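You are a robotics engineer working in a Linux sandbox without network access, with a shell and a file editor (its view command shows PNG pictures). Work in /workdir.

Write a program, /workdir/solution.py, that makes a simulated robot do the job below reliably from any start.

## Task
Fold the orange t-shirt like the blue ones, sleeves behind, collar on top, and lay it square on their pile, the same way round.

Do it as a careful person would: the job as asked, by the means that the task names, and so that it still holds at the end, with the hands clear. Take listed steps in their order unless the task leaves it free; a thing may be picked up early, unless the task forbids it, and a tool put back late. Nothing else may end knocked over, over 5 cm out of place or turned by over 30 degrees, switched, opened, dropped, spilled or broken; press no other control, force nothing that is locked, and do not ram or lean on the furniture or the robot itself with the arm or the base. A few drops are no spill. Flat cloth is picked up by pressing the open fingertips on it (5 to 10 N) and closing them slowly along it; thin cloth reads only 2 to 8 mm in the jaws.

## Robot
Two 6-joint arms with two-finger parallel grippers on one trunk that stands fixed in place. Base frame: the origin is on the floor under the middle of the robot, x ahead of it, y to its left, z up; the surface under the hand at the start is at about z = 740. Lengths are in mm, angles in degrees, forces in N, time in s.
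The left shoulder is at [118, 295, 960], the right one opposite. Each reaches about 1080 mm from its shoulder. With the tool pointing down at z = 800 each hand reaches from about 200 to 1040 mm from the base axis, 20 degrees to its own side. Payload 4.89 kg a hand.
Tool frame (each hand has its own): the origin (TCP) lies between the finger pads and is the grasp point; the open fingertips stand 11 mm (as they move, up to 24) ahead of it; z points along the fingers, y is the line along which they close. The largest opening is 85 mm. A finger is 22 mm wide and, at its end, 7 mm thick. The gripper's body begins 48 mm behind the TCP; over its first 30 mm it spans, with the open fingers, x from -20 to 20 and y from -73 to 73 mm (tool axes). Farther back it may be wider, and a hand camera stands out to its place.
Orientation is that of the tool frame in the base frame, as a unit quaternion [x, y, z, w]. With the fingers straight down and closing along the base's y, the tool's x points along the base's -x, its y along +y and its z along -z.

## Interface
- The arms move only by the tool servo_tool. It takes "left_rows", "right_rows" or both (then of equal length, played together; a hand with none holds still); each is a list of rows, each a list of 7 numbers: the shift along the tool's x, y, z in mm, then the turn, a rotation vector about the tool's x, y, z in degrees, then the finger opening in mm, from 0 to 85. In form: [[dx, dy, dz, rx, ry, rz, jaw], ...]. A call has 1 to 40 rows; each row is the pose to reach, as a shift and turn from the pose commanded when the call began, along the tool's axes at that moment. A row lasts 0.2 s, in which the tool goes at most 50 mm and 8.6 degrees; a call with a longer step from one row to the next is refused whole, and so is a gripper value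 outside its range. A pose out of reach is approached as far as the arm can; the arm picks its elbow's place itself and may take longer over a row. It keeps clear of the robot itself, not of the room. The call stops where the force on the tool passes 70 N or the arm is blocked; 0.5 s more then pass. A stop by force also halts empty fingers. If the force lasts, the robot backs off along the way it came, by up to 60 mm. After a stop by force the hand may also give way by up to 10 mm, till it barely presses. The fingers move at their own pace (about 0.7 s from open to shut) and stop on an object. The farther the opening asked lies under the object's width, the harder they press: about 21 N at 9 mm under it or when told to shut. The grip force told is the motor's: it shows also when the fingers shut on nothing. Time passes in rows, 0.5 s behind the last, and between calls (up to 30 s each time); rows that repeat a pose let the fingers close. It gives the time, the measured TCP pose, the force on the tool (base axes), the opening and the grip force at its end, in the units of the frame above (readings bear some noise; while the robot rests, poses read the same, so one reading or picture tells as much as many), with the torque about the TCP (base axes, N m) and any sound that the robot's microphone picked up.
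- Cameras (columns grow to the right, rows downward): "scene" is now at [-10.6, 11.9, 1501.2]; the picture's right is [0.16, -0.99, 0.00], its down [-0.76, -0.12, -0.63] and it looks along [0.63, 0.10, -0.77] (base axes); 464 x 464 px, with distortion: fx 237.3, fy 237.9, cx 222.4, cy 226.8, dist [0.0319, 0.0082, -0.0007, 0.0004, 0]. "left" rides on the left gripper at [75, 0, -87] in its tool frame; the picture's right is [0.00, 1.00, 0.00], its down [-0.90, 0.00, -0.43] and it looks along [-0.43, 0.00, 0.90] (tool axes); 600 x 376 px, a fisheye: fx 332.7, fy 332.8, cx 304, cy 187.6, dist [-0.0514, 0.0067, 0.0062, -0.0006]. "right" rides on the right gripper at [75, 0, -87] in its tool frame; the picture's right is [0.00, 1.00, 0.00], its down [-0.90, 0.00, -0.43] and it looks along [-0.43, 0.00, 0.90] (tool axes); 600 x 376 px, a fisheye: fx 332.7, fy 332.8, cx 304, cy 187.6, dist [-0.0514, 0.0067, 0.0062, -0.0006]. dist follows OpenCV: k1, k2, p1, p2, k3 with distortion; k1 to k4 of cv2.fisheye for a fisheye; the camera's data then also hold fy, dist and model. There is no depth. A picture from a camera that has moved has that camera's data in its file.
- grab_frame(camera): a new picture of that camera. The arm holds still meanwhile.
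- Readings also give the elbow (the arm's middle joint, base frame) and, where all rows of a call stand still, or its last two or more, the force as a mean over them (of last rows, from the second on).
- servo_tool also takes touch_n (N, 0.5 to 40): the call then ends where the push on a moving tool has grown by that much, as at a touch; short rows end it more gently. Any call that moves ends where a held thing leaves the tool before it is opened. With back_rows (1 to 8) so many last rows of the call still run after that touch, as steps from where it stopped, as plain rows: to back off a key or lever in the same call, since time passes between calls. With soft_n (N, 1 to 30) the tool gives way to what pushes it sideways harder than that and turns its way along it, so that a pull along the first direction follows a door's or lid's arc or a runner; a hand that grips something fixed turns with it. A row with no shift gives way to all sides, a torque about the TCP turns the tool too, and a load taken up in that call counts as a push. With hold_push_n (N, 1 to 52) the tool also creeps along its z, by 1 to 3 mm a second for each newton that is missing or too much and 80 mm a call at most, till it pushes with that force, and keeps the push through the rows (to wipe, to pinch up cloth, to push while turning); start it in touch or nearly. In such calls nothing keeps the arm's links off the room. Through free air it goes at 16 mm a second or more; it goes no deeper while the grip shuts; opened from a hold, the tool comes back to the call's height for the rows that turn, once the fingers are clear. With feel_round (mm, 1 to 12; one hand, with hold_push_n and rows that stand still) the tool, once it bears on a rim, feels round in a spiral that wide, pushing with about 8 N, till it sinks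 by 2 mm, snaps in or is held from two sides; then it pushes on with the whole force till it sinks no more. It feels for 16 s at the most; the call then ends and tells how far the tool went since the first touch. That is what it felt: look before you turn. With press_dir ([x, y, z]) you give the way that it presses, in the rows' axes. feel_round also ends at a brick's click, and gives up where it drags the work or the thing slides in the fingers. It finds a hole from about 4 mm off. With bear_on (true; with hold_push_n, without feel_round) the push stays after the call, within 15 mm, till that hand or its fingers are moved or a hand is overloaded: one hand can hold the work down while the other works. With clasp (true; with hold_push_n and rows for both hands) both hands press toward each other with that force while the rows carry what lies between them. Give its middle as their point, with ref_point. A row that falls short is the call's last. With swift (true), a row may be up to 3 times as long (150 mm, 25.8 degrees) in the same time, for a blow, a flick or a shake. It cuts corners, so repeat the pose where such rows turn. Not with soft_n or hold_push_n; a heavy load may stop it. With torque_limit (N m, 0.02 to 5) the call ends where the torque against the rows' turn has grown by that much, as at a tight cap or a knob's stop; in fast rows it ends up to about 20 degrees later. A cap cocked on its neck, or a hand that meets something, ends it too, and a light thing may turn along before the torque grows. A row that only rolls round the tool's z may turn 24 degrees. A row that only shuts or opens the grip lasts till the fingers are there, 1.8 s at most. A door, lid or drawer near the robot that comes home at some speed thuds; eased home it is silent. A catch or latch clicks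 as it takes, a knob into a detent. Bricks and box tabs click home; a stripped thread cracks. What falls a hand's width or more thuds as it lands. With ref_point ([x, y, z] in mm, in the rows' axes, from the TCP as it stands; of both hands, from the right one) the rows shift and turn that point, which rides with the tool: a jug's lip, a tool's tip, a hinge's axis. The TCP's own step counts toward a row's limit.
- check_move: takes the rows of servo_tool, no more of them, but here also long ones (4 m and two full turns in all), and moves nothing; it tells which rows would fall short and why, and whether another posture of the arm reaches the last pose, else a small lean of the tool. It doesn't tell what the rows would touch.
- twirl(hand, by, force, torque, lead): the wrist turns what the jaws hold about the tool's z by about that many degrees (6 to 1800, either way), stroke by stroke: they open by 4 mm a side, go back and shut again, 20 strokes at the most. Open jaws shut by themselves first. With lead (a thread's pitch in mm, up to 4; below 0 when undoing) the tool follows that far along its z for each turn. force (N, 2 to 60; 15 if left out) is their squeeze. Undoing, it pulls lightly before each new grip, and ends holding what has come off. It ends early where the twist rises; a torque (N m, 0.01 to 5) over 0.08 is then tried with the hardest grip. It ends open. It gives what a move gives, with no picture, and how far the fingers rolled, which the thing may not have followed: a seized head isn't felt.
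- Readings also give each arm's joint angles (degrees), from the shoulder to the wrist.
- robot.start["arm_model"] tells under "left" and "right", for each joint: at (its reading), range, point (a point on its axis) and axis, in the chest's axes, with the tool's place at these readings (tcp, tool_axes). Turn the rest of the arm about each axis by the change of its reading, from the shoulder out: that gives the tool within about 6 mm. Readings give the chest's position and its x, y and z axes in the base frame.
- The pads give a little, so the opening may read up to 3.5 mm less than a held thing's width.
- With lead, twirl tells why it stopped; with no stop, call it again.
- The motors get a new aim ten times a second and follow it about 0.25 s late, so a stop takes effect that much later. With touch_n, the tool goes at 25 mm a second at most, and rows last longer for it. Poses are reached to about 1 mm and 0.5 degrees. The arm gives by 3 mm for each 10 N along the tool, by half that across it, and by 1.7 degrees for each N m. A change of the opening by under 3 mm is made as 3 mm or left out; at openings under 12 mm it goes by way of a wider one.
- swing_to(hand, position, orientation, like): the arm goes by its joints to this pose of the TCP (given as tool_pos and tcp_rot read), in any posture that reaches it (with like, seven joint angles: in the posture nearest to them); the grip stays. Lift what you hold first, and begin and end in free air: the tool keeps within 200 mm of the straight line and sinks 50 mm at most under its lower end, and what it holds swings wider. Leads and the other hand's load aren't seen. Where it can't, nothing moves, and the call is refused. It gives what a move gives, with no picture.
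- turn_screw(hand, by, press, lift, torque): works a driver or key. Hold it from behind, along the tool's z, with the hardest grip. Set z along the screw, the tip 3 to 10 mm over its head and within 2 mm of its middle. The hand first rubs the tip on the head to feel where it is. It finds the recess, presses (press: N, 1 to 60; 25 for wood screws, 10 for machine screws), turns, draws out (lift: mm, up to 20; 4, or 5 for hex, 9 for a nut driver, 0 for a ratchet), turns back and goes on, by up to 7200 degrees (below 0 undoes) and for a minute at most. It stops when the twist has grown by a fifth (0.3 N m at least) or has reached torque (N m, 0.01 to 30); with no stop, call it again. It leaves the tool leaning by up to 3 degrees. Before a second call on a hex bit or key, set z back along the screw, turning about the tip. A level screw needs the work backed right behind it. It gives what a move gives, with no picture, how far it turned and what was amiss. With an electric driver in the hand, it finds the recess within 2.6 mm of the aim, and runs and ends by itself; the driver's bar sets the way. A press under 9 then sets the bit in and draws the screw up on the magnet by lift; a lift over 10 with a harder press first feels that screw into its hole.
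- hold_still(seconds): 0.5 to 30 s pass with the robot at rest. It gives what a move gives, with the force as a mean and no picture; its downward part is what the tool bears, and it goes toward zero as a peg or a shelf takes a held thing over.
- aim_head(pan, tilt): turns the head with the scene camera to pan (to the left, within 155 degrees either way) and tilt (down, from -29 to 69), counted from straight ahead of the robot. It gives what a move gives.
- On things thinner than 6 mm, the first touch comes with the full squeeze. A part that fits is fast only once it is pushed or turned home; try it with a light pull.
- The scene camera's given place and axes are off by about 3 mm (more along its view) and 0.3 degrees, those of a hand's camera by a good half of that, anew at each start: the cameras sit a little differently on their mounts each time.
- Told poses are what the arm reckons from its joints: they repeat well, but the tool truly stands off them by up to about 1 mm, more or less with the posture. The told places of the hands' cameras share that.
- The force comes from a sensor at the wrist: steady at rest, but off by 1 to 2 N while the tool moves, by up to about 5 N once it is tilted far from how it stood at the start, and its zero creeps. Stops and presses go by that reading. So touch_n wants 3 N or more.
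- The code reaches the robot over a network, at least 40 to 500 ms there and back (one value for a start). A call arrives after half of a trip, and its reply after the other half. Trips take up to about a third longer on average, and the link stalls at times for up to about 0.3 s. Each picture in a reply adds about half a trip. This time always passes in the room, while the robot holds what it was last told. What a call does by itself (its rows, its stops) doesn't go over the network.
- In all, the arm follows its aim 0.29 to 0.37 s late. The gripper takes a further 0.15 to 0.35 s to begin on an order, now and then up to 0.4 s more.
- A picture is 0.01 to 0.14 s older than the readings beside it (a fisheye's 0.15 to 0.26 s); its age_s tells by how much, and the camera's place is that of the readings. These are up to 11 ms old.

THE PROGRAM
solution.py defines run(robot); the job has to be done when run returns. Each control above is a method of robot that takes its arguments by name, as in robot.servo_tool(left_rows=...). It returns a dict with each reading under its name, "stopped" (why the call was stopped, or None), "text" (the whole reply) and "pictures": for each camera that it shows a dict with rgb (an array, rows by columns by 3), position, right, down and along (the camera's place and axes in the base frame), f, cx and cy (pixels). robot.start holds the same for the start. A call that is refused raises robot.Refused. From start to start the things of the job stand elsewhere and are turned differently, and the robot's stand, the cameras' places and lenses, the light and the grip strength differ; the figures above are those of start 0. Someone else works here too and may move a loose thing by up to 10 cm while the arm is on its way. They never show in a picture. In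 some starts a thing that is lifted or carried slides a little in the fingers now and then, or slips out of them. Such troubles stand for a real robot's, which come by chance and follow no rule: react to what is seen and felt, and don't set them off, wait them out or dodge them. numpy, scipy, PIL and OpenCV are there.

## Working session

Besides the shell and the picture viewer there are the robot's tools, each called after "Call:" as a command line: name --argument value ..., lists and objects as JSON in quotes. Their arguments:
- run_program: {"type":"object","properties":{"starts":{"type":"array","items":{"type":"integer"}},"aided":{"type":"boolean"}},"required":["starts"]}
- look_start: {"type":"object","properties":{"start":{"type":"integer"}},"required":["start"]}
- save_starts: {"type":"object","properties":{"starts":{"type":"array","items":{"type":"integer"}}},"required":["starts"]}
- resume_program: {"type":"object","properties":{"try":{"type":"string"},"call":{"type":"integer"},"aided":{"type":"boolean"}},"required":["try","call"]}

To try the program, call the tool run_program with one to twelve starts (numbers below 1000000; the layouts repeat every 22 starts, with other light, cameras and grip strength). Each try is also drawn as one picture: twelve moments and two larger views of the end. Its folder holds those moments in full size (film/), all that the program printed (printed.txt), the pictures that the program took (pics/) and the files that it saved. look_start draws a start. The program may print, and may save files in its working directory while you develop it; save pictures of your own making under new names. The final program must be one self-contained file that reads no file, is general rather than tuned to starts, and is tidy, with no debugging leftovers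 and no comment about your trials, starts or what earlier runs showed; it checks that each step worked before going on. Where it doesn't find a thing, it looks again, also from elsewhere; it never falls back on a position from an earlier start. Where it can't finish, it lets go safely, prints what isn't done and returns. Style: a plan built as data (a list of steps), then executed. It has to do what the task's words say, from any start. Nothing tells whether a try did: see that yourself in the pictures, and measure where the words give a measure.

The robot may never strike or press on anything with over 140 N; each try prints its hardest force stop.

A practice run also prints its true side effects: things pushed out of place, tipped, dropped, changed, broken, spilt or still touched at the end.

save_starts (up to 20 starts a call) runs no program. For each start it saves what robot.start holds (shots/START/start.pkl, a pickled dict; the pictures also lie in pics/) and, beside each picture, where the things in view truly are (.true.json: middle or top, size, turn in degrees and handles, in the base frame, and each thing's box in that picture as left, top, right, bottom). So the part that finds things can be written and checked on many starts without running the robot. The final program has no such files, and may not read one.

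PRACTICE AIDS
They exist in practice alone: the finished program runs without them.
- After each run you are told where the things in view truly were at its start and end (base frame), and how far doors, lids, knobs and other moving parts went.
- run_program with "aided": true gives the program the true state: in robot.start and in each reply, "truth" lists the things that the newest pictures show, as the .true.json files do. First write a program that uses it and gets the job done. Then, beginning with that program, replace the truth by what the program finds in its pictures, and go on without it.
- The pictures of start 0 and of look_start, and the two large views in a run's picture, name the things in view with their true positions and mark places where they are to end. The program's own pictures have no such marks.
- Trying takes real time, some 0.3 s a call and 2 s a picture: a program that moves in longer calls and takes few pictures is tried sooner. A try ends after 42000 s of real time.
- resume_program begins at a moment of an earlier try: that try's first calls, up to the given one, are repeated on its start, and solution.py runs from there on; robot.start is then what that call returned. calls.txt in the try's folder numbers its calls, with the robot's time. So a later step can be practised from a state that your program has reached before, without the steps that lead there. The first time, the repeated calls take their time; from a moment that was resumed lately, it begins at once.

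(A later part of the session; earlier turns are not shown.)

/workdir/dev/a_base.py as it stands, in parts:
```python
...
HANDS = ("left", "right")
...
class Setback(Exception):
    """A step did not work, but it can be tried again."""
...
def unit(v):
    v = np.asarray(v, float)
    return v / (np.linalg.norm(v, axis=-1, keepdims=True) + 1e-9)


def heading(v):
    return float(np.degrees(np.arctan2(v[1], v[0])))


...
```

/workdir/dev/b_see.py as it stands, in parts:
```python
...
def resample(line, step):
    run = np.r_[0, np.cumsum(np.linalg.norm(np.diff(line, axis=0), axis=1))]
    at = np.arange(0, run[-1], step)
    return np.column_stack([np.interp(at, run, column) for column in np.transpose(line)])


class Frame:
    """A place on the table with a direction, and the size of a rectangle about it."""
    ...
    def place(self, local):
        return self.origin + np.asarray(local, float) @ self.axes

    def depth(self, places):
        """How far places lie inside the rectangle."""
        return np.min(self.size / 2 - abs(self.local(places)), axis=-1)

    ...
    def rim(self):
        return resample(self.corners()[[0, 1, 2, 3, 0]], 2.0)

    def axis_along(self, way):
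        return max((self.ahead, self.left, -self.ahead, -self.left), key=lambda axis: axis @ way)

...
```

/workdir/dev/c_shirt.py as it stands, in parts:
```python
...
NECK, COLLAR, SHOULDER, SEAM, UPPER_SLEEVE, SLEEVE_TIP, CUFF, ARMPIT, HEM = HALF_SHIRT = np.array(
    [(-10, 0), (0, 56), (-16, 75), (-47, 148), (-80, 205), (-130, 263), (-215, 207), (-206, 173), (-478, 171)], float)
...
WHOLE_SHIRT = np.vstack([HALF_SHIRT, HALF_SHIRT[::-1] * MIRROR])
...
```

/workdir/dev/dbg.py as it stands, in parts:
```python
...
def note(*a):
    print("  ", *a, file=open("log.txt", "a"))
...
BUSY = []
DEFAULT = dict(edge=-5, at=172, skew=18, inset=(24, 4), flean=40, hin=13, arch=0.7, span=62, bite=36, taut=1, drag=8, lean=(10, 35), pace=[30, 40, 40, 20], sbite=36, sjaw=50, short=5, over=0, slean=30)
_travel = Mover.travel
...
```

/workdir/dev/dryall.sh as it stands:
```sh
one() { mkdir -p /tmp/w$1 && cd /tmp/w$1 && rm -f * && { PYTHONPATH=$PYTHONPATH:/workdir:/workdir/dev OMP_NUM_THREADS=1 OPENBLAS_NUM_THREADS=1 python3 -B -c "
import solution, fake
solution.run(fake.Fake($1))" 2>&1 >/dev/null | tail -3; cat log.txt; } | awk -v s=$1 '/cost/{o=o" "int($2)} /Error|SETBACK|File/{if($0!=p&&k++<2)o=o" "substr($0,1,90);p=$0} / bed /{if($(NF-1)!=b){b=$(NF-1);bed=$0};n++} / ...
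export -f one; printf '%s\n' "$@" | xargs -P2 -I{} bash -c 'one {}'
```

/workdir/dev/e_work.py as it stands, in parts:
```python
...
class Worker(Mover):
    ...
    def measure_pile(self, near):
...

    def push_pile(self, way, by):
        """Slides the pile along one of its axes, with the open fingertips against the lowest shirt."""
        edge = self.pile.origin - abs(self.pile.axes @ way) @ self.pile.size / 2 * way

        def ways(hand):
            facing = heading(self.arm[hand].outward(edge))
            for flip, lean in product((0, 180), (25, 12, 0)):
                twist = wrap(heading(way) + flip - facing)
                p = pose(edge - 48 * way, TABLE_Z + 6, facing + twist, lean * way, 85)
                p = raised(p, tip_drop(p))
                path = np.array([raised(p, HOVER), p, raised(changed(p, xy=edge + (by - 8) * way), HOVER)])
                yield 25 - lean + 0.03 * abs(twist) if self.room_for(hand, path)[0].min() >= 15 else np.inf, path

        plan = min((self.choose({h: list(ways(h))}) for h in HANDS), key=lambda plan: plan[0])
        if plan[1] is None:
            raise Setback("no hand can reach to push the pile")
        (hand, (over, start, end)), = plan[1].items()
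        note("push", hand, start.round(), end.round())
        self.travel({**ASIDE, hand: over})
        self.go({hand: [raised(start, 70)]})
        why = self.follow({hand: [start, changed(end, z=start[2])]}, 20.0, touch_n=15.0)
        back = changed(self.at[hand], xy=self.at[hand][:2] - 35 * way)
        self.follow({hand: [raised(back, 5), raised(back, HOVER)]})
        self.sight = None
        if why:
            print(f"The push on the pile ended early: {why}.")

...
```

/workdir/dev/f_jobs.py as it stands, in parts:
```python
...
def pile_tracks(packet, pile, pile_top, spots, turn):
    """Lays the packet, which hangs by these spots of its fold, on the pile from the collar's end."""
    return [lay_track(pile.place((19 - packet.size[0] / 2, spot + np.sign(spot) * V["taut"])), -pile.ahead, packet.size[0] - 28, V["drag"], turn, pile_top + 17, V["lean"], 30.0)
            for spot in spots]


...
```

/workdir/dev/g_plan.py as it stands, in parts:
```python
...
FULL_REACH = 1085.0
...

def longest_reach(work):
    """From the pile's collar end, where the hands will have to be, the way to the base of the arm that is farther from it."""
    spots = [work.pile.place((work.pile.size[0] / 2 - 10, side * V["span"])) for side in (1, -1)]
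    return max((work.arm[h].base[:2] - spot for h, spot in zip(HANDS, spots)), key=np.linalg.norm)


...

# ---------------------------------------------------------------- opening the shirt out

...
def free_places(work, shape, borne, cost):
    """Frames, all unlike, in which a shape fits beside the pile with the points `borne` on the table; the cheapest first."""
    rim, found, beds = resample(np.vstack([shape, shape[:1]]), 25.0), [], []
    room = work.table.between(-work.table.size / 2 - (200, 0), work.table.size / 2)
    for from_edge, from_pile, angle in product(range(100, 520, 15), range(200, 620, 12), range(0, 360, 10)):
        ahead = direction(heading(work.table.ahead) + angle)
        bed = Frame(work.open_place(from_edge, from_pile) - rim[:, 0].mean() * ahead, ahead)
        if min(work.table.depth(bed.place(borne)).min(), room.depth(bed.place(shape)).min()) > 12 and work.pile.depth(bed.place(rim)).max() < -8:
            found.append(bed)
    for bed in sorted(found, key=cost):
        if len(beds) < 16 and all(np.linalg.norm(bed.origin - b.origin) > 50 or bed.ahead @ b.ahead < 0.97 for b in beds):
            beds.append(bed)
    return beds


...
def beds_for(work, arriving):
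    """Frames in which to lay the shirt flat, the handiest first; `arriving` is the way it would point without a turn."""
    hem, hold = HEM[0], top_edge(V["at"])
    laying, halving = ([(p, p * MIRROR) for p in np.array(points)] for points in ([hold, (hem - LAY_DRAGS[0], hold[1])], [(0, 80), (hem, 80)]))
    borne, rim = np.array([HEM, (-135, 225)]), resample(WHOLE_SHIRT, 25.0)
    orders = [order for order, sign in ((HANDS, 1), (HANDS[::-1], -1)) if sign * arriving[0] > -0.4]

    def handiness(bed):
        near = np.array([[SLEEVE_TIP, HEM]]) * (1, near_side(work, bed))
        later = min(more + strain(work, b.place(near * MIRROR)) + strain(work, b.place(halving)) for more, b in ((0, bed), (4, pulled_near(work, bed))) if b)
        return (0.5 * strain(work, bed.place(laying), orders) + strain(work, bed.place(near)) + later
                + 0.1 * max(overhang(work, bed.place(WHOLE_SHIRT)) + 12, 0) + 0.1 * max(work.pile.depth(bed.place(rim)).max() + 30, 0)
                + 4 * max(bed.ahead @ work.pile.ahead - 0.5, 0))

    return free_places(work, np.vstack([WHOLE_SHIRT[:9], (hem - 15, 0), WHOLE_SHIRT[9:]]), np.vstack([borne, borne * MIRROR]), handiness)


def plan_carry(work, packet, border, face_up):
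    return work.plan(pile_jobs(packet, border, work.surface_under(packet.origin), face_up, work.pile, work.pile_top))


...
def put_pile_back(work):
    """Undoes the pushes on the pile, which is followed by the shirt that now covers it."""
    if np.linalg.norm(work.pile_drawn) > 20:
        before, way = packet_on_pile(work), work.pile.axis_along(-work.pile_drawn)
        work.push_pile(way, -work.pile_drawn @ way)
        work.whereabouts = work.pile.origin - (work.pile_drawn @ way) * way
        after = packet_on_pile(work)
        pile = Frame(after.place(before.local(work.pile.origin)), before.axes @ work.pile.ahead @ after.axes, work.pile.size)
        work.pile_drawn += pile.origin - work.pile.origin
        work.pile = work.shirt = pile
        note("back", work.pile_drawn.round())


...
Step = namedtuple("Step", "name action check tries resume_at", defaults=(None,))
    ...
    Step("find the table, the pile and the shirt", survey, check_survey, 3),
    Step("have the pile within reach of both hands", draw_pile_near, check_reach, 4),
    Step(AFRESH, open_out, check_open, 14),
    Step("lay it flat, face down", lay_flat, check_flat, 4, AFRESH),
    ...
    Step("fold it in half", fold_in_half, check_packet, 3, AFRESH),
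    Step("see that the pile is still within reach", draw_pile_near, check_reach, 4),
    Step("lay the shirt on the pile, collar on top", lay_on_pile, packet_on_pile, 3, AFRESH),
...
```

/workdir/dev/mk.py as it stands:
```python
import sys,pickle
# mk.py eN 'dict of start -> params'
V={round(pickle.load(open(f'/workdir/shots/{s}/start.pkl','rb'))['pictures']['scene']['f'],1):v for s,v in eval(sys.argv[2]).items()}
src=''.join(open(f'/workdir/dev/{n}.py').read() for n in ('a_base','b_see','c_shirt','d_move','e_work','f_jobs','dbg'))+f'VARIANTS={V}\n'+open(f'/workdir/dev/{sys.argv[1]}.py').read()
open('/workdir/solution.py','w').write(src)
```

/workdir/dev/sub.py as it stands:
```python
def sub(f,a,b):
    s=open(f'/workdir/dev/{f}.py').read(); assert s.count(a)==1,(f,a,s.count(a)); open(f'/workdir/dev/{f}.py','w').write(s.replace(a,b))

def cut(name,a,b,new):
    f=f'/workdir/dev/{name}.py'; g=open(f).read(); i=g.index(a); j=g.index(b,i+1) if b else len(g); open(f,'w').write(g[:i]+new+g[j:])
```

```bash
cd /workdir && cat > /tmp/ed.py <<'E'
exec(open('/workdir/dev/sub.py').read())
cut('g_plan','def longest_reach(','# ---------------------------------------------------------------- opening','''def pile_within_reach(work):
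    """The pile's rectangle, slid along one of its axes if a hand cannot reach over its collar end."""
    spots = [work.pile.place((work.pile.size[0] / 2 - 10, side * V["span"])) for side in (1, -1)]
    to_base = max((work.arm[h].base[:2] - spot for h, spot in zip(HANDS, spots)), key=np.linalg.norm)
    short, way = np.linalg.norm(to_base) - FULL_REACH + V.get("less", 0), work.pile.axis_along(to_base)
    if short < 0:
        return work.pile
    return Frame(work.pile.origin + (short + 15) / (way @ unit(to_base)) * way, work.pile.ahead, work.pile.size)


def draw_pile_near(work):
    work.measure_pile(work.pile.origin)
    before, goal = work.pile, pile_within_reach(work)
    if goal is not before:
        work.push_pile(goal.origin - before.origin)
        work.measure_pile(goal.origin)
        work.pile_drawn += work.pile.origin - before.origin
        note("drawn", (goal.origin - before.origin).round(), (work.pile.origin - before.origin).round(), round(heading(work.pile.ahead) - heading(before.ahead), 1), work.pile.size.round())


def check_reach(work):
    if pile_within_reach(work) is not work.pile:
        raise Setback("the pile is beyond the reach of one hand")


''')
sub('e_work','''    def push_pile(self, way, by):
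        """Slides the pile along one of its axes, with the open fingertips against the lowest shirt."""
''','''    def push_pile(self, shift):
        """Slides the pile along one of its axes, with the open fingertips against the lowest shirt."""
        way = unit(shift)
''')
sub('e_work','xy=edge + (by - 8) * way','xy=edge + shift - 8 * way')
sub('g_plan','''        work.push_pile(way, -work.pile_drawn @ way)
        work.whereabouts = work.pile.origin - (work.pile_drawn @ way) * way
''','''        work.whereabouts = work.pile.origin - (work.pile_drawn @ way) * way
        work.push_pile(work.whereabouts - work.pile.origin)
''')
sub('g_plan','face_up, work.pile, work.pile_top))','face_up, pile_within_reach(work), work.pile_top))')
sub('g_plan','''    Step("have the pile within reach of both hands", draw_pile_near, check_reach, 4),
''','')
sub('g_plan','see that the pile is still within reach','have the pile within reach of both hands')
sub('g_plan','''    borne, rim = np.array([HEM, (-135, 225)]), resample(WHOLE_SHIRT, 25.0)
''','''    borne, rim, later_pile = np.array([HEM, (-135, 225)]), resample(WHOLE_SHIRT, 25.0), pile_within_reach(work)
    packet = Frame((hem / 4, 0), (1, 0), work.pile.size).rim()[::12]
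''')
sub('g_plan','''                + 4 * max(bed.ahead @ work.pile.ahead - 0.5, 0))''','''                + 0.3 * max(later_pile.depth(bed.place(packet)).max() + 20, 0) + 4 * max(bed.ahead @ work.pile.ahead - 0.5, 0))''')
E
python3 /tmp/ed.py; python3 dev/mk.py g_plan "{}" && time timeout 550 bash dev/dryall.sh 10 2 | sort -k2 -n; grep "cost\|bed\|drawn" /tmp/w10/log.txt | cut -c1-220
```

```text
== 2:   bed [884. 331.] 70 22.9 99.4 False n=4 | 3 4 23 23 | #124 68s t=128.1
== 10:   bed [ 667. -483.] -125 73.9 351.9 False n=16 | 14 169 49 24 | #123 46s t=128.1
   bed [ 725. -526.] -115 inf inf False
   bed [ 667. -483.] -125 73.9 351.9 False
   bed [ 759. -577.] -115 inf 351.9 False
   bed [ 607. -408.] -155 106.5 351.9 False
   bed [ 631. -464.] -145 inf 351.9 False
   bed [ 712. -460.] -125 inf 351.9 False
   bed [ 681. -536.] -135 inf 351.9 False
   bed [ 770. -502.] -115 inf 351.9 False
   bed [ 804. -553.] -115 inf 351.9 False
   bed [ 675. -440.] -145 inf 351.9 False
   bed [ 785. -636.] -115 inf 351.9 False
   bed [ 715. -587.] -135 inf 351.9 False
   bed [ 726. -513.] -135 inf 351.9 False
   bed [ 652. -384.] -155 inf 351.9 False
   bed [ 735. -415.] -125 inf 351.9 False
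   bed [ 793. -458.] -115 inf 351.9 False
   cost 14.8 [('l', [55.0, 0.0, 0.0], [45.0, 15.0, 7.0]), ('r', [55.0, 0.0, 0.0], [45.0, -28.0, 28.0])]
   cost 169.2 [('r', [45.0, -0.0, -0.0], [45.0, 28.0, -28.0])]
   cost 49.1 [('l', [-45.0, 11.0, -11.0], [-45.0, 29.0, 1.0]), ('r', [5.0, 30.0, 3.0], [5.0, 18.0, 18.0])]
   drawn [-46.  83.] [-46.  83.] -0.0 [234. 207.]
   cost 24.3 [('l', [-45.0, 0.0, -0.0], [-151.0, 22.0, -68.0], [-151.0, 4.0, -38.0]), ('r', [135.0, -11.0, 11.0], [29.0, 5.0, -9.0], [29.0, 17.0, -31.0])]
real	1m9.029s
user	1m51.282s
sys	0m3.867s
```

```bash
cd /workdir && sed -i 's/len(beds) < 16/len(beds) < 28/' dev/g_plan.py && for s in 14 30 34 6 25; do n=$(grep -B4 -m1 END runs/012_start$s/log.txt | grep -o "^#[0-9]* pic" | tail -1 | tr -dc 0-9); echo -n "012s$s:$n:795 "; done > /tmp/a.txt; cat /tmp/a.txt; n=$(grep -o "^#[0-9]* pic right" runs/012_start14/log.txt | head -1 | tr -dc 0-9); python3 dev/zoom.py 3 440 330 $(cat /tmp/a.txt) 012s14:$n:776; grep -A1 "pic" runs/012_start{14,30,34,6,25}/log.txt | grep truth | awk -F/ '{a[$2]=$0} END{for(k in a)print a[k]}'
```

```text
012s14:112:795 012s30:112:795 012s34:111:795 012s6:147:795 012s25:112:795 runs/012_start30/log.txt-     truth [[516, -484, 788], [511, -529, 797], [450, -460, 801], [440, -523, 793]] [543.0, -521.0, 781.0] 0.27 817.0
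runs/012_start6/log.txt-     truth [[551, -383, 788], [507, -477, 789], [490, -332, 801], [448, -349, 794]] [545.0, -415.0, 783.0] 0.26 819.0
runs/012_start14/log.txt-     truth [[909, -266, 786], [891, -345, 791], [829, -315, 801], [817, -345, 795]] [914.0, -293.0, 783.0] 0.27 819.0
runs/012_start25/log.txt-     truth [[839, -324, 788], [884, -375, 795], [777, -337, 805], [773, -393, 795]] [868.0, -330.0, 783.0] 0.28 818.0
runs/012_start34/log.txt-     truth [[683, -411, 800], [681, -485, 793], [641, -394, 809], [610, -440, 797]] [714.0, -459.0, 781.0] 0.28 819.0
```

View /workdir/pics/a.png

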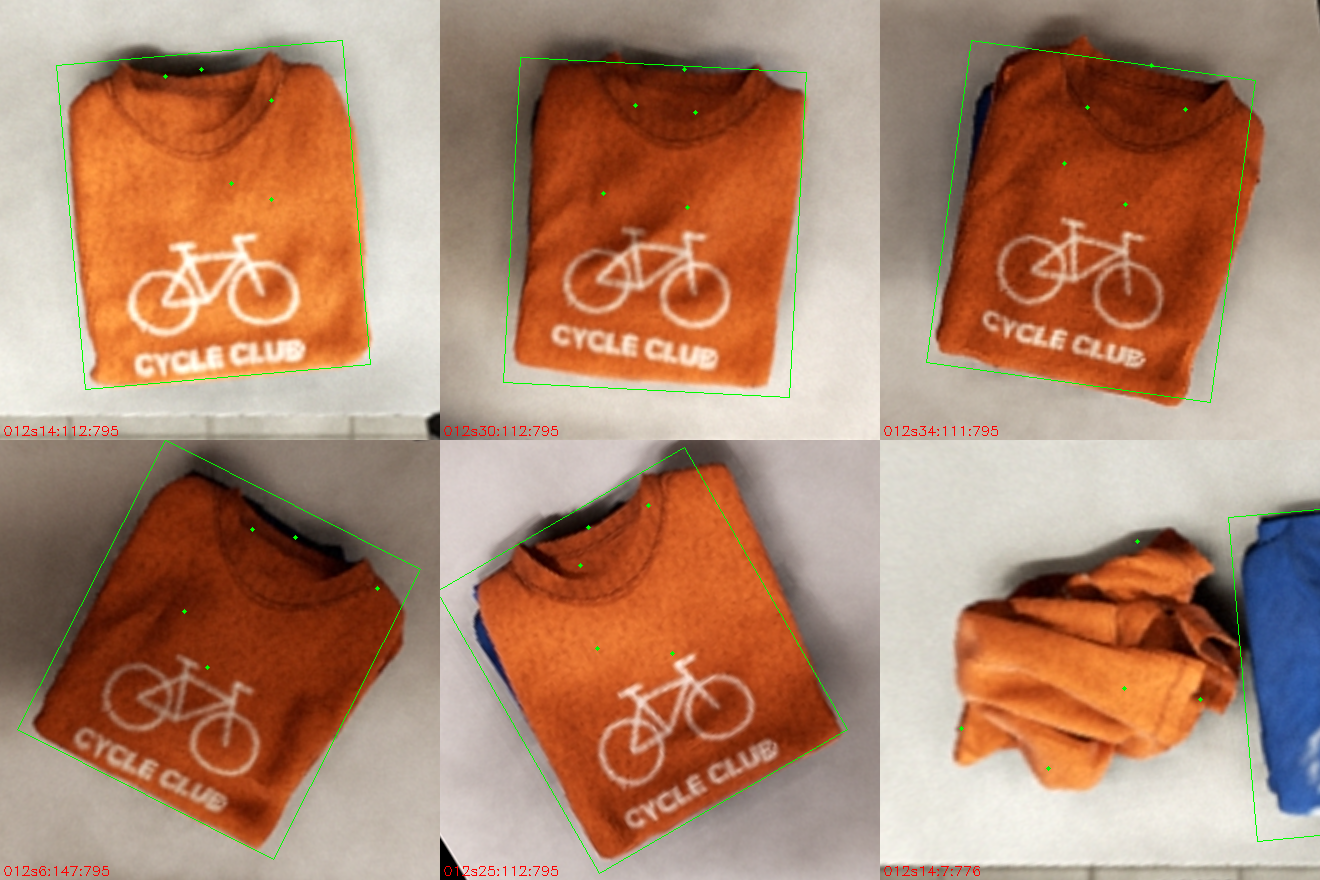

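```bash
cd /workdir && for s in 14 30 34 6 25 27 22 24 10 37; do echo "$s $(grep " side " runs/012_start$s/log.txt | tail -1 | python3 -c "
import sys; a=eval(sys.stdin.read().split('side')[1]); print([x-y for x,y in zip(*a)])") $(grep packet runs/012_start$s/log.txt)"; done
```

```text
14 [200, 202, 200, 197, 189, 183, 172]    packet [236. 214.] 0.0
30 [196, 194, 187, 181, 174, 170, 164]    packet [233. 197.] -0.7
34 [178, 192, 190, 190, 186, 176, 172]    packet [239. 196.] -0.5
6 [202, 199, 194, 192, 182, 170, 165]    packet [245. 203.] 0.4
25 [204, 203, 200, 198, 190, 186, 176]    packet [239. 209.] 1.1
27 [189, 190, 186, 185, 179, 171, 162]    packet [244. 192.] -0.2
22 [192, 196, 198, 197, 196, 187, 171]    packet [231. 212.] 0.5
24 [196, 200, 192, 190, 178, 169, 158]    packet [232. 202.] 1.8
10 [198, 198, 198, 198, 196, 185, 170]    packet [252. 206.] -6.1
37 [200, 201, 197, 190, 182, 172, 163]    packet [240. 209.] 1.8
```

```bash
cd /workdir && python3 - <<'E'
exec(open('/workdir/dev/sub.py').read())
sub('dbg','inset=(24, 4)','inset=(21, 2)')
sub('f_jobs','(19 - packet.size[0] / 2','(17 - packet.size[0] / 2')
E
cat > dev/v10.txt <<'E'
{2:{}, 10:{}, 32:{}, 27:{}, 19:dict(span=56), 3:dict(less=110,span=56,lean=(30,45)), 0:dict(off=(0,35)), 12:dict(off=(-32,0)), 21:dict(spoil=5), 15:dict(spoil=4), 7:dict(spoil=7), 16:dict(spoil=3)}
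E
python3 dev/mk.py g_plan "$(cat dev/v10.txt)" && time timeout 550 bash dev/dryall.sh 0 12 3 32 | sort -k2 -n; grep "END\|drawn\|back" /tmp/w{0,12,3,32}/log.txt | cut -c1-220
```

```text
== 0:   bed [592. 441.] 100 8.4 73.6 False n=2 | 5 4 47 18 10 | #125 52s t=125.5
== 3:   bed [842. 327.] 70 19.4 91.1 False n=4 | 3 4 17 21 | #124 100s t=129.5
== 12:   bed [314.   3.] 180 20.0 51.9 False n=1 | 5 6 3 21 21 | #125 41s t=125.1
== 32:   bed [ 667. -482.] -125 73.9 351.1 False n=25 | 14 169    SETBACK something still sticks out at the side 17 49 22 | #135 56s t=139.8
/tmp/w0/log.txt:   END size [ 11. -11.] ends [[11.0, 30.0], [0.0, 41.0]] turn -0.2 out 6 fill 0.98
/tmp/w0/log.txt:   END size [ 11. -11.] ends [[11.0, -10.0], [-0.0, 1.0]] turn -0.4 out 5 fill 0.98
/tmp/w0/log.txt:   END size [ 11. -11.] ends [[11.0, -10.0], [-0.0, 1.0]] turn -0.4 out 5 fill 0.98
/tmp/w12/log.txt:   END size [10. -7.] ends [[-22.0, -4.0], [-32.0, 2.0]] turn -0.4 out 6 fill 0.97
/tmp/w12/log.txt:   END size [10. -7.] ends [[10.0, -0.0], [0.0, 5.0]] turn -0.8 out 5 fill 0.97
/tmp/w12/log.txt:   END size [10. -7.] ends [[10.0, -0.0], [0.0, 5.0]] turn -0.8 out 5 fill 0.97
/tmp/w3/log.txt:   drawn [-39.  68.] [-39.  68.] -0.0 [233. 207.]
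/tmp/w3/log.txt:   END size [10. -8.] ends [[11.0, -2.0], [0.0, 6.0]] turn 0.2 out 5 fill 0.98
/tmp/w3/log.txt:   END size [10. -8.] ends [[11.0, -2.0], [0.0, 6.0]] turn 0.2 out 5 fill 0.98
/tmp/w3/log.txt:   back [-0.  0.]
/tmp/w3/log.txt:   END size [11. -8.] ends [[11.0, -2.0], [0.0, 5.0]] turn 0.2 out 5 fill 0.98
/tmp/w32/log.txt:   drawn [-46.  83.] [-46.  84.] -0.0 [234. 207.]
/tmp/w32/log.txt:   END size [12.  1.] ends [[11.0, -1.0], [-1.0, -3.0]] turn 0.2 out 6 fill 0.97
/tmp/w32/log.txt:   END size [12.  1.] ends [[11.0, -1.0], [-1.0, -3.0]] turn 0.2 out 6 fill 0.97
/tmp/w32/log.txt:   back [ 0. -0.]
/tmp/w32/log.txt:   END size [11.  2.] ends [[10.0, -1.0], [-1.0, -3.0]] turn 0.2 out 6 fill 0.97
real	2m23.486s
user	4m2.645s
sys	0m8.752s
```

Call:
run_program --starts '[2,10,32,27,19,3,0,12,21,15,7,16]' --aided true

```text
start 2: the program ran to its end; ended at 369 s after 154 calls; force stops 0; side effects: none; picture: runs/013_start2/film.png
truly, at the start (base frame, mm): orange t-shirt middle [803.0, -32.0, 770.0], its own corners (two of the hem, then the upper outer ends) [[737.0, 14.0, 742.0], [782.0, -55.0, 745.0], [762.0, -108.0, 741.0], [781.0, 71.0, 741.0]], the middle of its top edge [887.0, -89.0, 749.0], 18% lying open; folded blue t-shirt middle [790.0, -470.0, 771.0], turned -65.0 degrees; folded blue t-shirt middle [798.0, -462.0, 750.0], turned -67.0 degrees
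truly, at the end (base frame, mm): orange t-shirt middle [768.0, -469.0, 796.0], its own corners (two of the hem, then the upper outer ends) [[856.0, -402.0, 794.0], [882.0, -464.0, 796.0], [801.0, -426.0, 815.0], [783.0, -409.0, 804.0]], the middle of its top edge [880.0, -422.0, 793.0], 26% lying open; folded blue t-shirt middle [780.0, -461.0, 771.0], turned -68.0 degrees; folded blue t-shirt middle [789.0, -456.0, 750.0], turned -69.0 degrees
Setback (open the shirt out): the collar does not lie open yet.

start 10: the program ran to its end; ended at 427 s after 216 calls; force stops 0; side effects: club pile was pushed out of place; picture: runs/013_start10/film.png
truly, at the start (base frame, mm): orange t-shirt middle [741.0, -318.0, 770.0], its own corners (two of the hem, then the upper outer ends) [[711.0, -243.0, 742.0], [711.0, -326.0, 745.0], [665.0, -359.0, 741.0], [779.0, -220.0, 741.0]], the middle of its top edge [781.0, -411.0, 749.0], 17% lying open; folded blue t-shirt middle [532.0, -528.0, 771.0], turned -151.0 degrees; folded blue t-shirt middle [539.0, -535.0, 750.0], turned -154.0 degrees
truly, at the end (base frame, mm): orange t-shirt middle [922.0, -139.0, 774.0], its own corners (two of the hem, then the upper outer ends) [[969.0, -199.0, 757.0], [894.0, -231.0, 745.0], [930.0, -138.0, 828.0], [1026.0, -148.0, 741.0]], the middle of its top edge [940.0, -179.0, 852.0], 21% lying open
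Setback (fold the other side and its sleeve in): something still sticks out at the side.
The push on the pile ended early: stopped in row 9 (right hand): the force on the tool changed by as much as was asked; the commanded pose now lies on the row's line, as far along as the tool got.
Setback (have the pile within reach of both hands): the pile is beyond the reach of one hand.
Setback (bring it square onto the pile): the shirt does not lie square on the pile.
Setback (bring it square onto the pile): the shirt does not lie square on the pile.
Setback (bring it square onto the pile): the shirt has come unfolded.
Setback (open the shirt out): the collar does not lie open yet.
Not done: open the shirt out; lay it flat, face down; fold one side and its sleeve in; fold the other side and its sleeve in; fold it in half; have the pile within reach of both hands; lay the shirt on the pile, collar on top; bring it square onto the pile; leave the pile where it stood

start 32: the program ran to its end; ended at 459 s after 216 calls; force stops 0; side effects: club pile was pushed out of place; picture: runs/013_start32/film.png
truly, at the start (base frame, mm): orange t-shirt middle [741.0, -317.0, 770.0], its own corners (two of the hem, then the upper outer ends) [[711.0, -243.0, 742.0], [711.0, -326.0, 745.0], [665.0, -359.0, 741.0], [779.0, -219.0, 741.0]], the middle of its top edge [781.0, -411.0, 749.0], 17% lying open; folded blue t-shirt middle [533.0, -528.0, 771.0], turned -151.0 degrees; folded blue t-shirt middle [539.0, -535.0, 750.0], turned -154.0 degrees
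truly, at the end (base frame, mm): orange t-shirt middle [475.0, -431.0, 787.0], its own corners (two of the hem, then the upper outer ends) [[576.0, -557.0, 758.0], [467.0, -615.0, 758.0], [471.0, -467.0, 787.0], [516.0, -453.0, 794.0]], the middle of its top edge [523.0, -489.0, 792.0], 36% lying open; folded blue t-shirt middle [492.0, -440.0, 771.0], turned -152.0 degrees; folded blue t-shirt middle [500.0, -452.0, 750.0], turned -154.0 degrees
Setback (fold the other side and its sleeve in): something still sticks out at the side.
The push on the pile ended early: stopped in row 9 (right hand): the force on the tool changed by as much as was asked; the commanded pose now lies on the row's line, as far along as the tool got.
Setback (have the pile within reach of both hands): the pile is beyond the reach of one hand.
Setback (have the pile within reach of both hands): row 1 steps farther than a row can; nothing moved.
Setback (lay the shirt on the pile, collar on top): the shirt has been moved.
Setback (bring it square onto the pile): the shirt does not lie square on the pile.
Setback (bring it square onto the pile): the shirt does not lie square on the pile.
Setback (bring it square onto the pile): the shirt has come unfolded.
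Not done: open the shirt out; lay it flat, face down; fold one side and its sleeve in; fold the other side and its sleeve in; fold it in half; have the pile within reach of both hands; lay the shirt on the pile, collar on top; bring it square onto the pile; leave the pile where it stood

start 27: the program ran to its end; ended at 231 s after 113 calls; force stops 0; side effects: none; picture: runs/013_start27/film.png
truly, at the start (base frame, mm): orange t-shirt middle [439.0, 38.0, 770.0], its own corners (two of the hem, then the upper outer ends) [[359.0, 49.0, 742.0], [431.0, 8.0, 745.0], [437.0, -49.0, 741.0], [373.0, 120.0, 741.0]], the middle of its top edge [540.0, 25.0, 749.0], 18% lying open; folded blue t-shirt middle [366.0, -359.0, 771.0], turned -75.0 degrees; folded blue t-shirt middle [376.0, -346.0, 750.0], turned -77.0 degrees
truly, at the end (base frame, mm): orange t-shirt middle [353.0, -362.0, 796.0], its own corners (two of the hem, then the upper outer ends) [[437.0, -317.0, 790.0], [454.0, -356.0, 790.0], [377.0, -311.0, 809.0], [403.0, -382.0, 794.0]], the middle of its top edge [473.0, -334.0, 783.0], 27% lying open; folded blue t-shirt middle [366.0, -360.0, 771.0], turned -75.0 degrees; folded blue t-shirt middle [376.0, -346.0, 750.0], turned -77.0 degrees

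start 19: the program ran to its end; ended at 549 s after 252 calls; force stops 0; side effects: none; picture: runs/013_start19/film.png
truly, at the start (base frame, mm): orange t-shirt middle [634.0, -26.0, 770.0], its own corners (two of the hem, then the upper outer ends) [[562.0, 8.0, 742.0], [618.0, -52.0, 745.0], [607.0, -108.0, 741.0], [596.0, 71.0, 741.0]], the middle of its top edge [727.0, -68.0, 749.0], 18% lying open; folded blue t-shirt middle [630.0, -305.0, 771.0], turned -62.0 degrees; folded blue t-shirt middle [637.0, -296.0, 750.0], turned -65.0 degrees
truly, at the end (base frame, mm): orange t-shirt middle [633.0, -316.0, 796.0], its own corners (two of the hem, then the upper outer ends) [[701.0, -233.0, 791.0], [748.0, -329.0, 787.0], [654.0, -279.0, 798.0], [650.0, -303.0, 792.0]], the middle of its top edge [754.0, -269.0, 776.0], 29% lying open; folded blue t-shirt middle [630.0, -305.0, 771.0], turned -62.0 degrees; folded blue t-shirt middle [637.0, -296.0, 750.0], turned -65.0 degrees
Setback (open the shirt out): the collar does not lie open yet.
Setback (fold it in half): the shirt has been moved.
Setback (fold it in half): the shirt has been moved.
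Setback (fold it in half): the shirt has been moved.
Setback (open the shirt out): the collar does not lie open yet.
Setback (open the shirt out): the collar does not lie open yet.

start 3: the program ran to its end; ended at 415 s after 235 calls; force stops 0; side effects: none; picture: runs/013_start3/film.png
truly, at the start (base frame, mm): orange t-shirt middle [765.0, -45.0, 770.0], its own corners (two of the hem, then the upper outer ends) [[690.0, -17.0, 742.0], [751.0, -72.0, 745.0], [745.0, -129.0, 741.0], [719.0, 50.0, 741.0]], the middle of its top edge [861.0, -79.0, 749.0], 18% lying open; folded blue t-shirt middle [768.0, -370.0, 771.0], turned -60.0 degrees; folded blue t-shirt middle [774.0, -361.0, 750.0], turned -62.0 degrees
truly, at the end (base frame, mm): orange t-shirt middle [768.0, 104.0, 754.0], its own corners (two of the hem, then the upper outer ends) [[755.0, 402.0, 743.0], [741.0, 162.0, 741.0], [775.0, -174.0, 747.0], [817.0, 226.0, 747.0]], the middle of its top edge [746.0, -38.0, 742.0], 29% lying open; folded blue t-shirt middle [768.0, -370.0, 771.0], turned -60.0 degrees; folded blue t-shirt middle [774.0, -361.0, 750.0], turned -62.0 degrees
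Setback (open the shirt out): the collar does not lie open yet.
Setback (open the shirt out): the hands cannot reach to carry the shirt.
Setback (open the shirt out): the hands cannot reach to carry the shirt.
Setback (open the shirt out): the hands cannot reach to carry the shirt.
Setback (open the shirt out): the hands cannot reach to carry the shirt.
Setback (open the shirt out): the hands cannot reach to carry the shirt.
Setback (open the shirt out): the hands cannot reach to carry the shirt.
Setback (open the shirt out): the hands cannot reach to carry the shirt.
Setback (open the shirt out): the hands cannot reach to carry the shirt.
Setback (open the shirt out): the hands cannot reach to carry the shirt.
Setback (open the shirt out): the hands cannot reach to carry the shirt.
Not done: open the shirt out; lay it flat, face down; fold one side and its sleeve in; fold the other side and its sleeve in; fold it in half; have the pile within reach of both hands; lay the shirt on the pile, collar on top; bring it square onto the pile; leave the pile where it stood

start 0: the program ran to its end; ended at 590 s after 288 calls; force stops 0; side effects: none; picture: runs/013_start0/film.png
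truly, at the start (base frame, mm): orange t-shirt middle [573.0, 126.0, 770.0], its own corners (two of the hem, then the upper outer ends) [[492.0, 127.0, 742.0], [569.0, 96.0, 745.0], [582.0, 40.0, 741.0], [497.0, 199.0, 741.0]], the middle of its top edge [675.0, 127.0, 749.0], 18% lying open; folded blue t-shirt middle [569.0, -215.0, 771.0], turned -65.0 degrees; folded blue t-shirt middle [577.0, -207.0, 750.0], turned -68.0 degrees
truly, at the end (base frame, mm): orange t-shirt middle [653.0, 295.0, 748.0], its own corners (two of the hem, then the upper outer ends) [[685.0, -15.0, 750.0], [564.0, 243.0, 742.0], [770.0, 436.0, 753.0], [434.0, 267.0, 741.0]], the middle of its top edge [624.0, 456.0, 742.0], 58% lying open
Setback (bring it square onto the pile): the shirt does not lie square on the pile.
Setback (bring it square onto the pile): the shirt does not lie square on the pile.
Setback (bring it square onto the pile): the shirt has come unfolded.
Setback (open the shirt out): the fingers caught no cloth.
Setback (open the shirt out): the collar does not lie open yet.
Setback (lay it flat, face down): a move stopped short: stopped in row 2 (left hand): the held thing left the tool; the commanded pose is now the measured one.
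Setback (lay it flat, face down): a move stopped short: stopped in row 2 (left hand): the held thing left the tool; the commanded pose is now the measured one.
Setback (lay it flat, face down): a move stopped short: stopped in row 2 (left hand): the held thing left the tool; the commanded pose is now the measured one.
Setback (lay it flat, face down): the fingers caught no cloth.
Not done: open the shirt out; lay it flat, face down; fold one side and its sleeve in; fold the other side and its sleeve in; fold it in half; have the pile within reach of both hands; lay the shirt on the pile, collar on top; bring it square onto the pile; leave the pile where it stood

start 12: the program ran to its end; ended at 423 s after 237 calls; force stops 0; side effects: none; picture: runs/013_start12/film.png
truly, at the start (base frame, mm): orange t-shirt middle [476.0, -96.0, 770.0], its own corners (two of the hem, then the upper outer ends) [[406.0, -55.0, 742.0], [457.0, -121.0, 745.0], [440.0, -175.0, 741.0], [447.0, 5.0, 741.0]], the middle of its top edge [564.0, -147.0, 749.0], 18% lying open; folded blue t-shirt middle [597.0, -414.0, 771.0], turned -98.0 degrees; folded blue t-shirt middle [607.0, -418.0, 750.0], turned -101.0 degrees
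truly, at the end (base frame, mm): orange t-shirt middle [677.0, -16.0, 747.0], its own corners (two of the hem, then the upper outer ends) [[787.0, 276.0, 760.0], [535.0, 86.0, 748.0], [696.0, -266.0, 741.0], [502.0, 52.0, 751.0]], the middle of its top edge [622.0, -183.0, 742.0], 56% lying open
Setback (bring it square onto the pile): the shirt has come unfolded.
Setback (open the shirt out): the collar does not lie open yet.
Setback (open the shirt out): the collar does not lie open yet.
Setback (open the shirt out): the collar does not lie open yet.
Setback (open the shirt out): the collar does not lie open yet.
Setback (open the shirt out): the collar does not lie open yet.
Not done: open the shirt out; lay it flat, face down; fold one side and its sleeve in; fold the other side and its sleeve in; fold it in half; have the pile within reach of both hands; lay the shirt on the pile, collar on top; bring it square onto the pile; leave the pile where it stood

start 21: the program ran to its end; ended at 616 s after 256 calls; force stops 0; side effects: none; picture: runs/013_start21/film.png
truly, at the start (base frame, mm): orange t-shirt middle [606.0, -41.0, 770.0], its own corners (two of the hem, then the upper outer ends) [[535.0, -4.0, 742.0], [589.0, -67.0, 745.0], [576.0, -122.0, 741.0], [572.0, 58.0, 741.0]], the middle of its top edge [698.0, -87.0, 749.0], 18% lying open; folded blue t-shirt middle [617.0, -291.0, 771.0], turned -104.0 degrees; folded blue t-shirt middle [627.0, -293.0, 750.0], turned -107.0 degrees
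truly, at the end (base frame, mm): orange t-shirt middle [608.0, -299.0, 797.0], its own corners (two of the hem, then the upper outer ends) [[697.0, -294.0, 807.0], [681.0, -396.0, 792.0], [672.0, -270.0, 807.0], [609.0, -269.0, 793.0]], the middle of its top edge [722.0, -341.0, 783.0], 26% lying open; folded blue t-shirt middle [617.0, -291.0, 771.0], turned -104.0 degrees; folded blue t-shirt middle [627.0, -293.0, 750.0], turned -107.0 degrees
Setback (open the shirt out): the collar does not lie open yet.
Setback (fold it in half): on purpose.
Setback (open the shirt out): the collar does not lie open yet.
Setback (open the shirt out): the collar does not lie open yet.

start 15: the program ran to its end; ended at 479 s after 247 calls; force stops 0; side effects: none; picture: runs/013_start15/film.png
truly, at the start (base frame, mm): orange t-shirt middle [556.0, -95.0, 770.0], its own corners (two of the hem, then the upper outer ends) [[476.0, -83.0, 742.0], [548.0, -125.0, 745.0], [553.0, -181.0, 741.0], [490.0, -13.0, 741.0]], the middle of its top edge [657.0, -108.0, 749.0], 18% lying open; folded blue t-shirt middle [654.0, -383.0, 771.0], turned -68.0 degrees; folded blue t-shirt middle [662.0, -373.0, 750.0], turned -71.0 degrees
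truly, at the end (base frame, mm): orange t-shirt middle [651.0, -381.0, 794.0], its own corners (two of the hem, then the upper outer ends) [[729.0, -355.0, 792.0], [753.0, -397.0, 789.0], [704.0, -395.0, 787.0], [685.0, -341.0, 798.0]], the middle of its top edge [779.0, -352.0, 774.0], 31% lying open; folded blue t-shirt middle [653.0, -383.0, 771.0], turned -68.0 degrees; folded blue t-shirt middle [662.0, -373.0, 750.0], turned -71.0 degrees
Setback (fold the other side and its sleeve in): on purpose.
Setback (open the shirt out): the collar does not lie open yet.
Setback (open the shirt out): the collar does not lie open yet.
Setback (open the shirt out): the collar does not lie open yet.
Setback (open the shirt out): the collar does not lie open yet.

start 7: the program ran to its end; ended at 411 s after 193 calls; force stops 0; side effects: none; picture: runs/013_start7/film.png
truly, at the start (base frame, mm): orange t-shirt middle [529.0, 73.0, 770.0], its own corners (two of the hem, then the upper outer ends) [[449.0, 63.0, 742.0], [529.0, 42.0, 745.0], [549.0, -11.0, 741.0], [445.0, 136.0, 741.0]], the middle of its top edge [630.0, 87.0, 749.0], 18% lying open; folded blue t-shirt middle [483.0, -269.0, 771.0], turned -96.0 degrees; folded blue t-shirt middle [492.0, -272.0, 750.0], turned -99.0 degrees
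truly, at the end (base frame, mm): orange t-shirt middle [721.0, 42.0, 747.0], its own corners (two of the hem, then the upper outer ends) [[528.0, 181.0, 751.0], [808.0, 331.0, 742.0], [627.0, 53.0, 741.0], [589.0, -137.0, 744.0]], the middle of its top edge [811.0, -142.0, 742.0], 62% lying open
Setback (lay the shirt on the pile, collar on top): on purpose.
Setback (open the shirt out): the collar does not lie open yet.
Setback (lay it flat, face down): the shirt has lost its shape.
Setback (open the shirt out): the collar does not lie open yet.
Not done: open the shirt out; lay it flat, face down; fold one side and its sleeve in; fold the other side and its sleeve in; fold it in half; have the pile within reach of both hands; lay the shirt on the pile, collar on top; bring it square onto the pile; leave the pile where it stood

start 16: the program ran to its end; ended at 474 s after 236 calls; force stops 0; side effects: none; picture: runs/013_start16/film.png
truly, at the start (base frame, mm): orange t-shirt middle [614.0, 14.0, 770.0], its own corners (two of the hem, then the upper outer ends) [[535.0, 27.0, 742.0], [606.0, -16.0, 745.0], [611.0, -72.0, 741.0], [551.0, 97.0, 741.0]], the middle of its top edge [715.0, -1.0, 749.0], 18% lying open; folded blue t-shirt middle [615.0, -305.0, 771.0], turned -77.0 degrees; folded blue t-shirt middle [625.0, -292.0, 750.0], turned -79.0 degrees
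truly, at the end (base frame, mm): orange t-shirt middle [605.0, -313.0, 794.0], its own corners (two of the hem, then the upper outer ends) [[704.0, -272.0, 787.0], [728.0, -352.0, 794.0], [620.0, -294.0, 792.0], [607.0, -335.0, 795.0]], the middle of its top edge [726.0, -283.0, 793.0], 28% lying open; folded blue t-shirt middle [614.0, -305.0, 771.0], turned -77.0 degrees; folded blue t-shirt middle [625.0, -292.0, 750.0], turned -79.0 degrees
Setback (fold one side and its sleeve in): on purpose.
Setback (open the shirt out): the collar does not lie open yet.
Setback (open the shirt out): the collar does not lie open yet.
Setback (open the shirt out): the collar does not lie open yet.
Setback (open the shirt out): the collar does not lie open yet.
```

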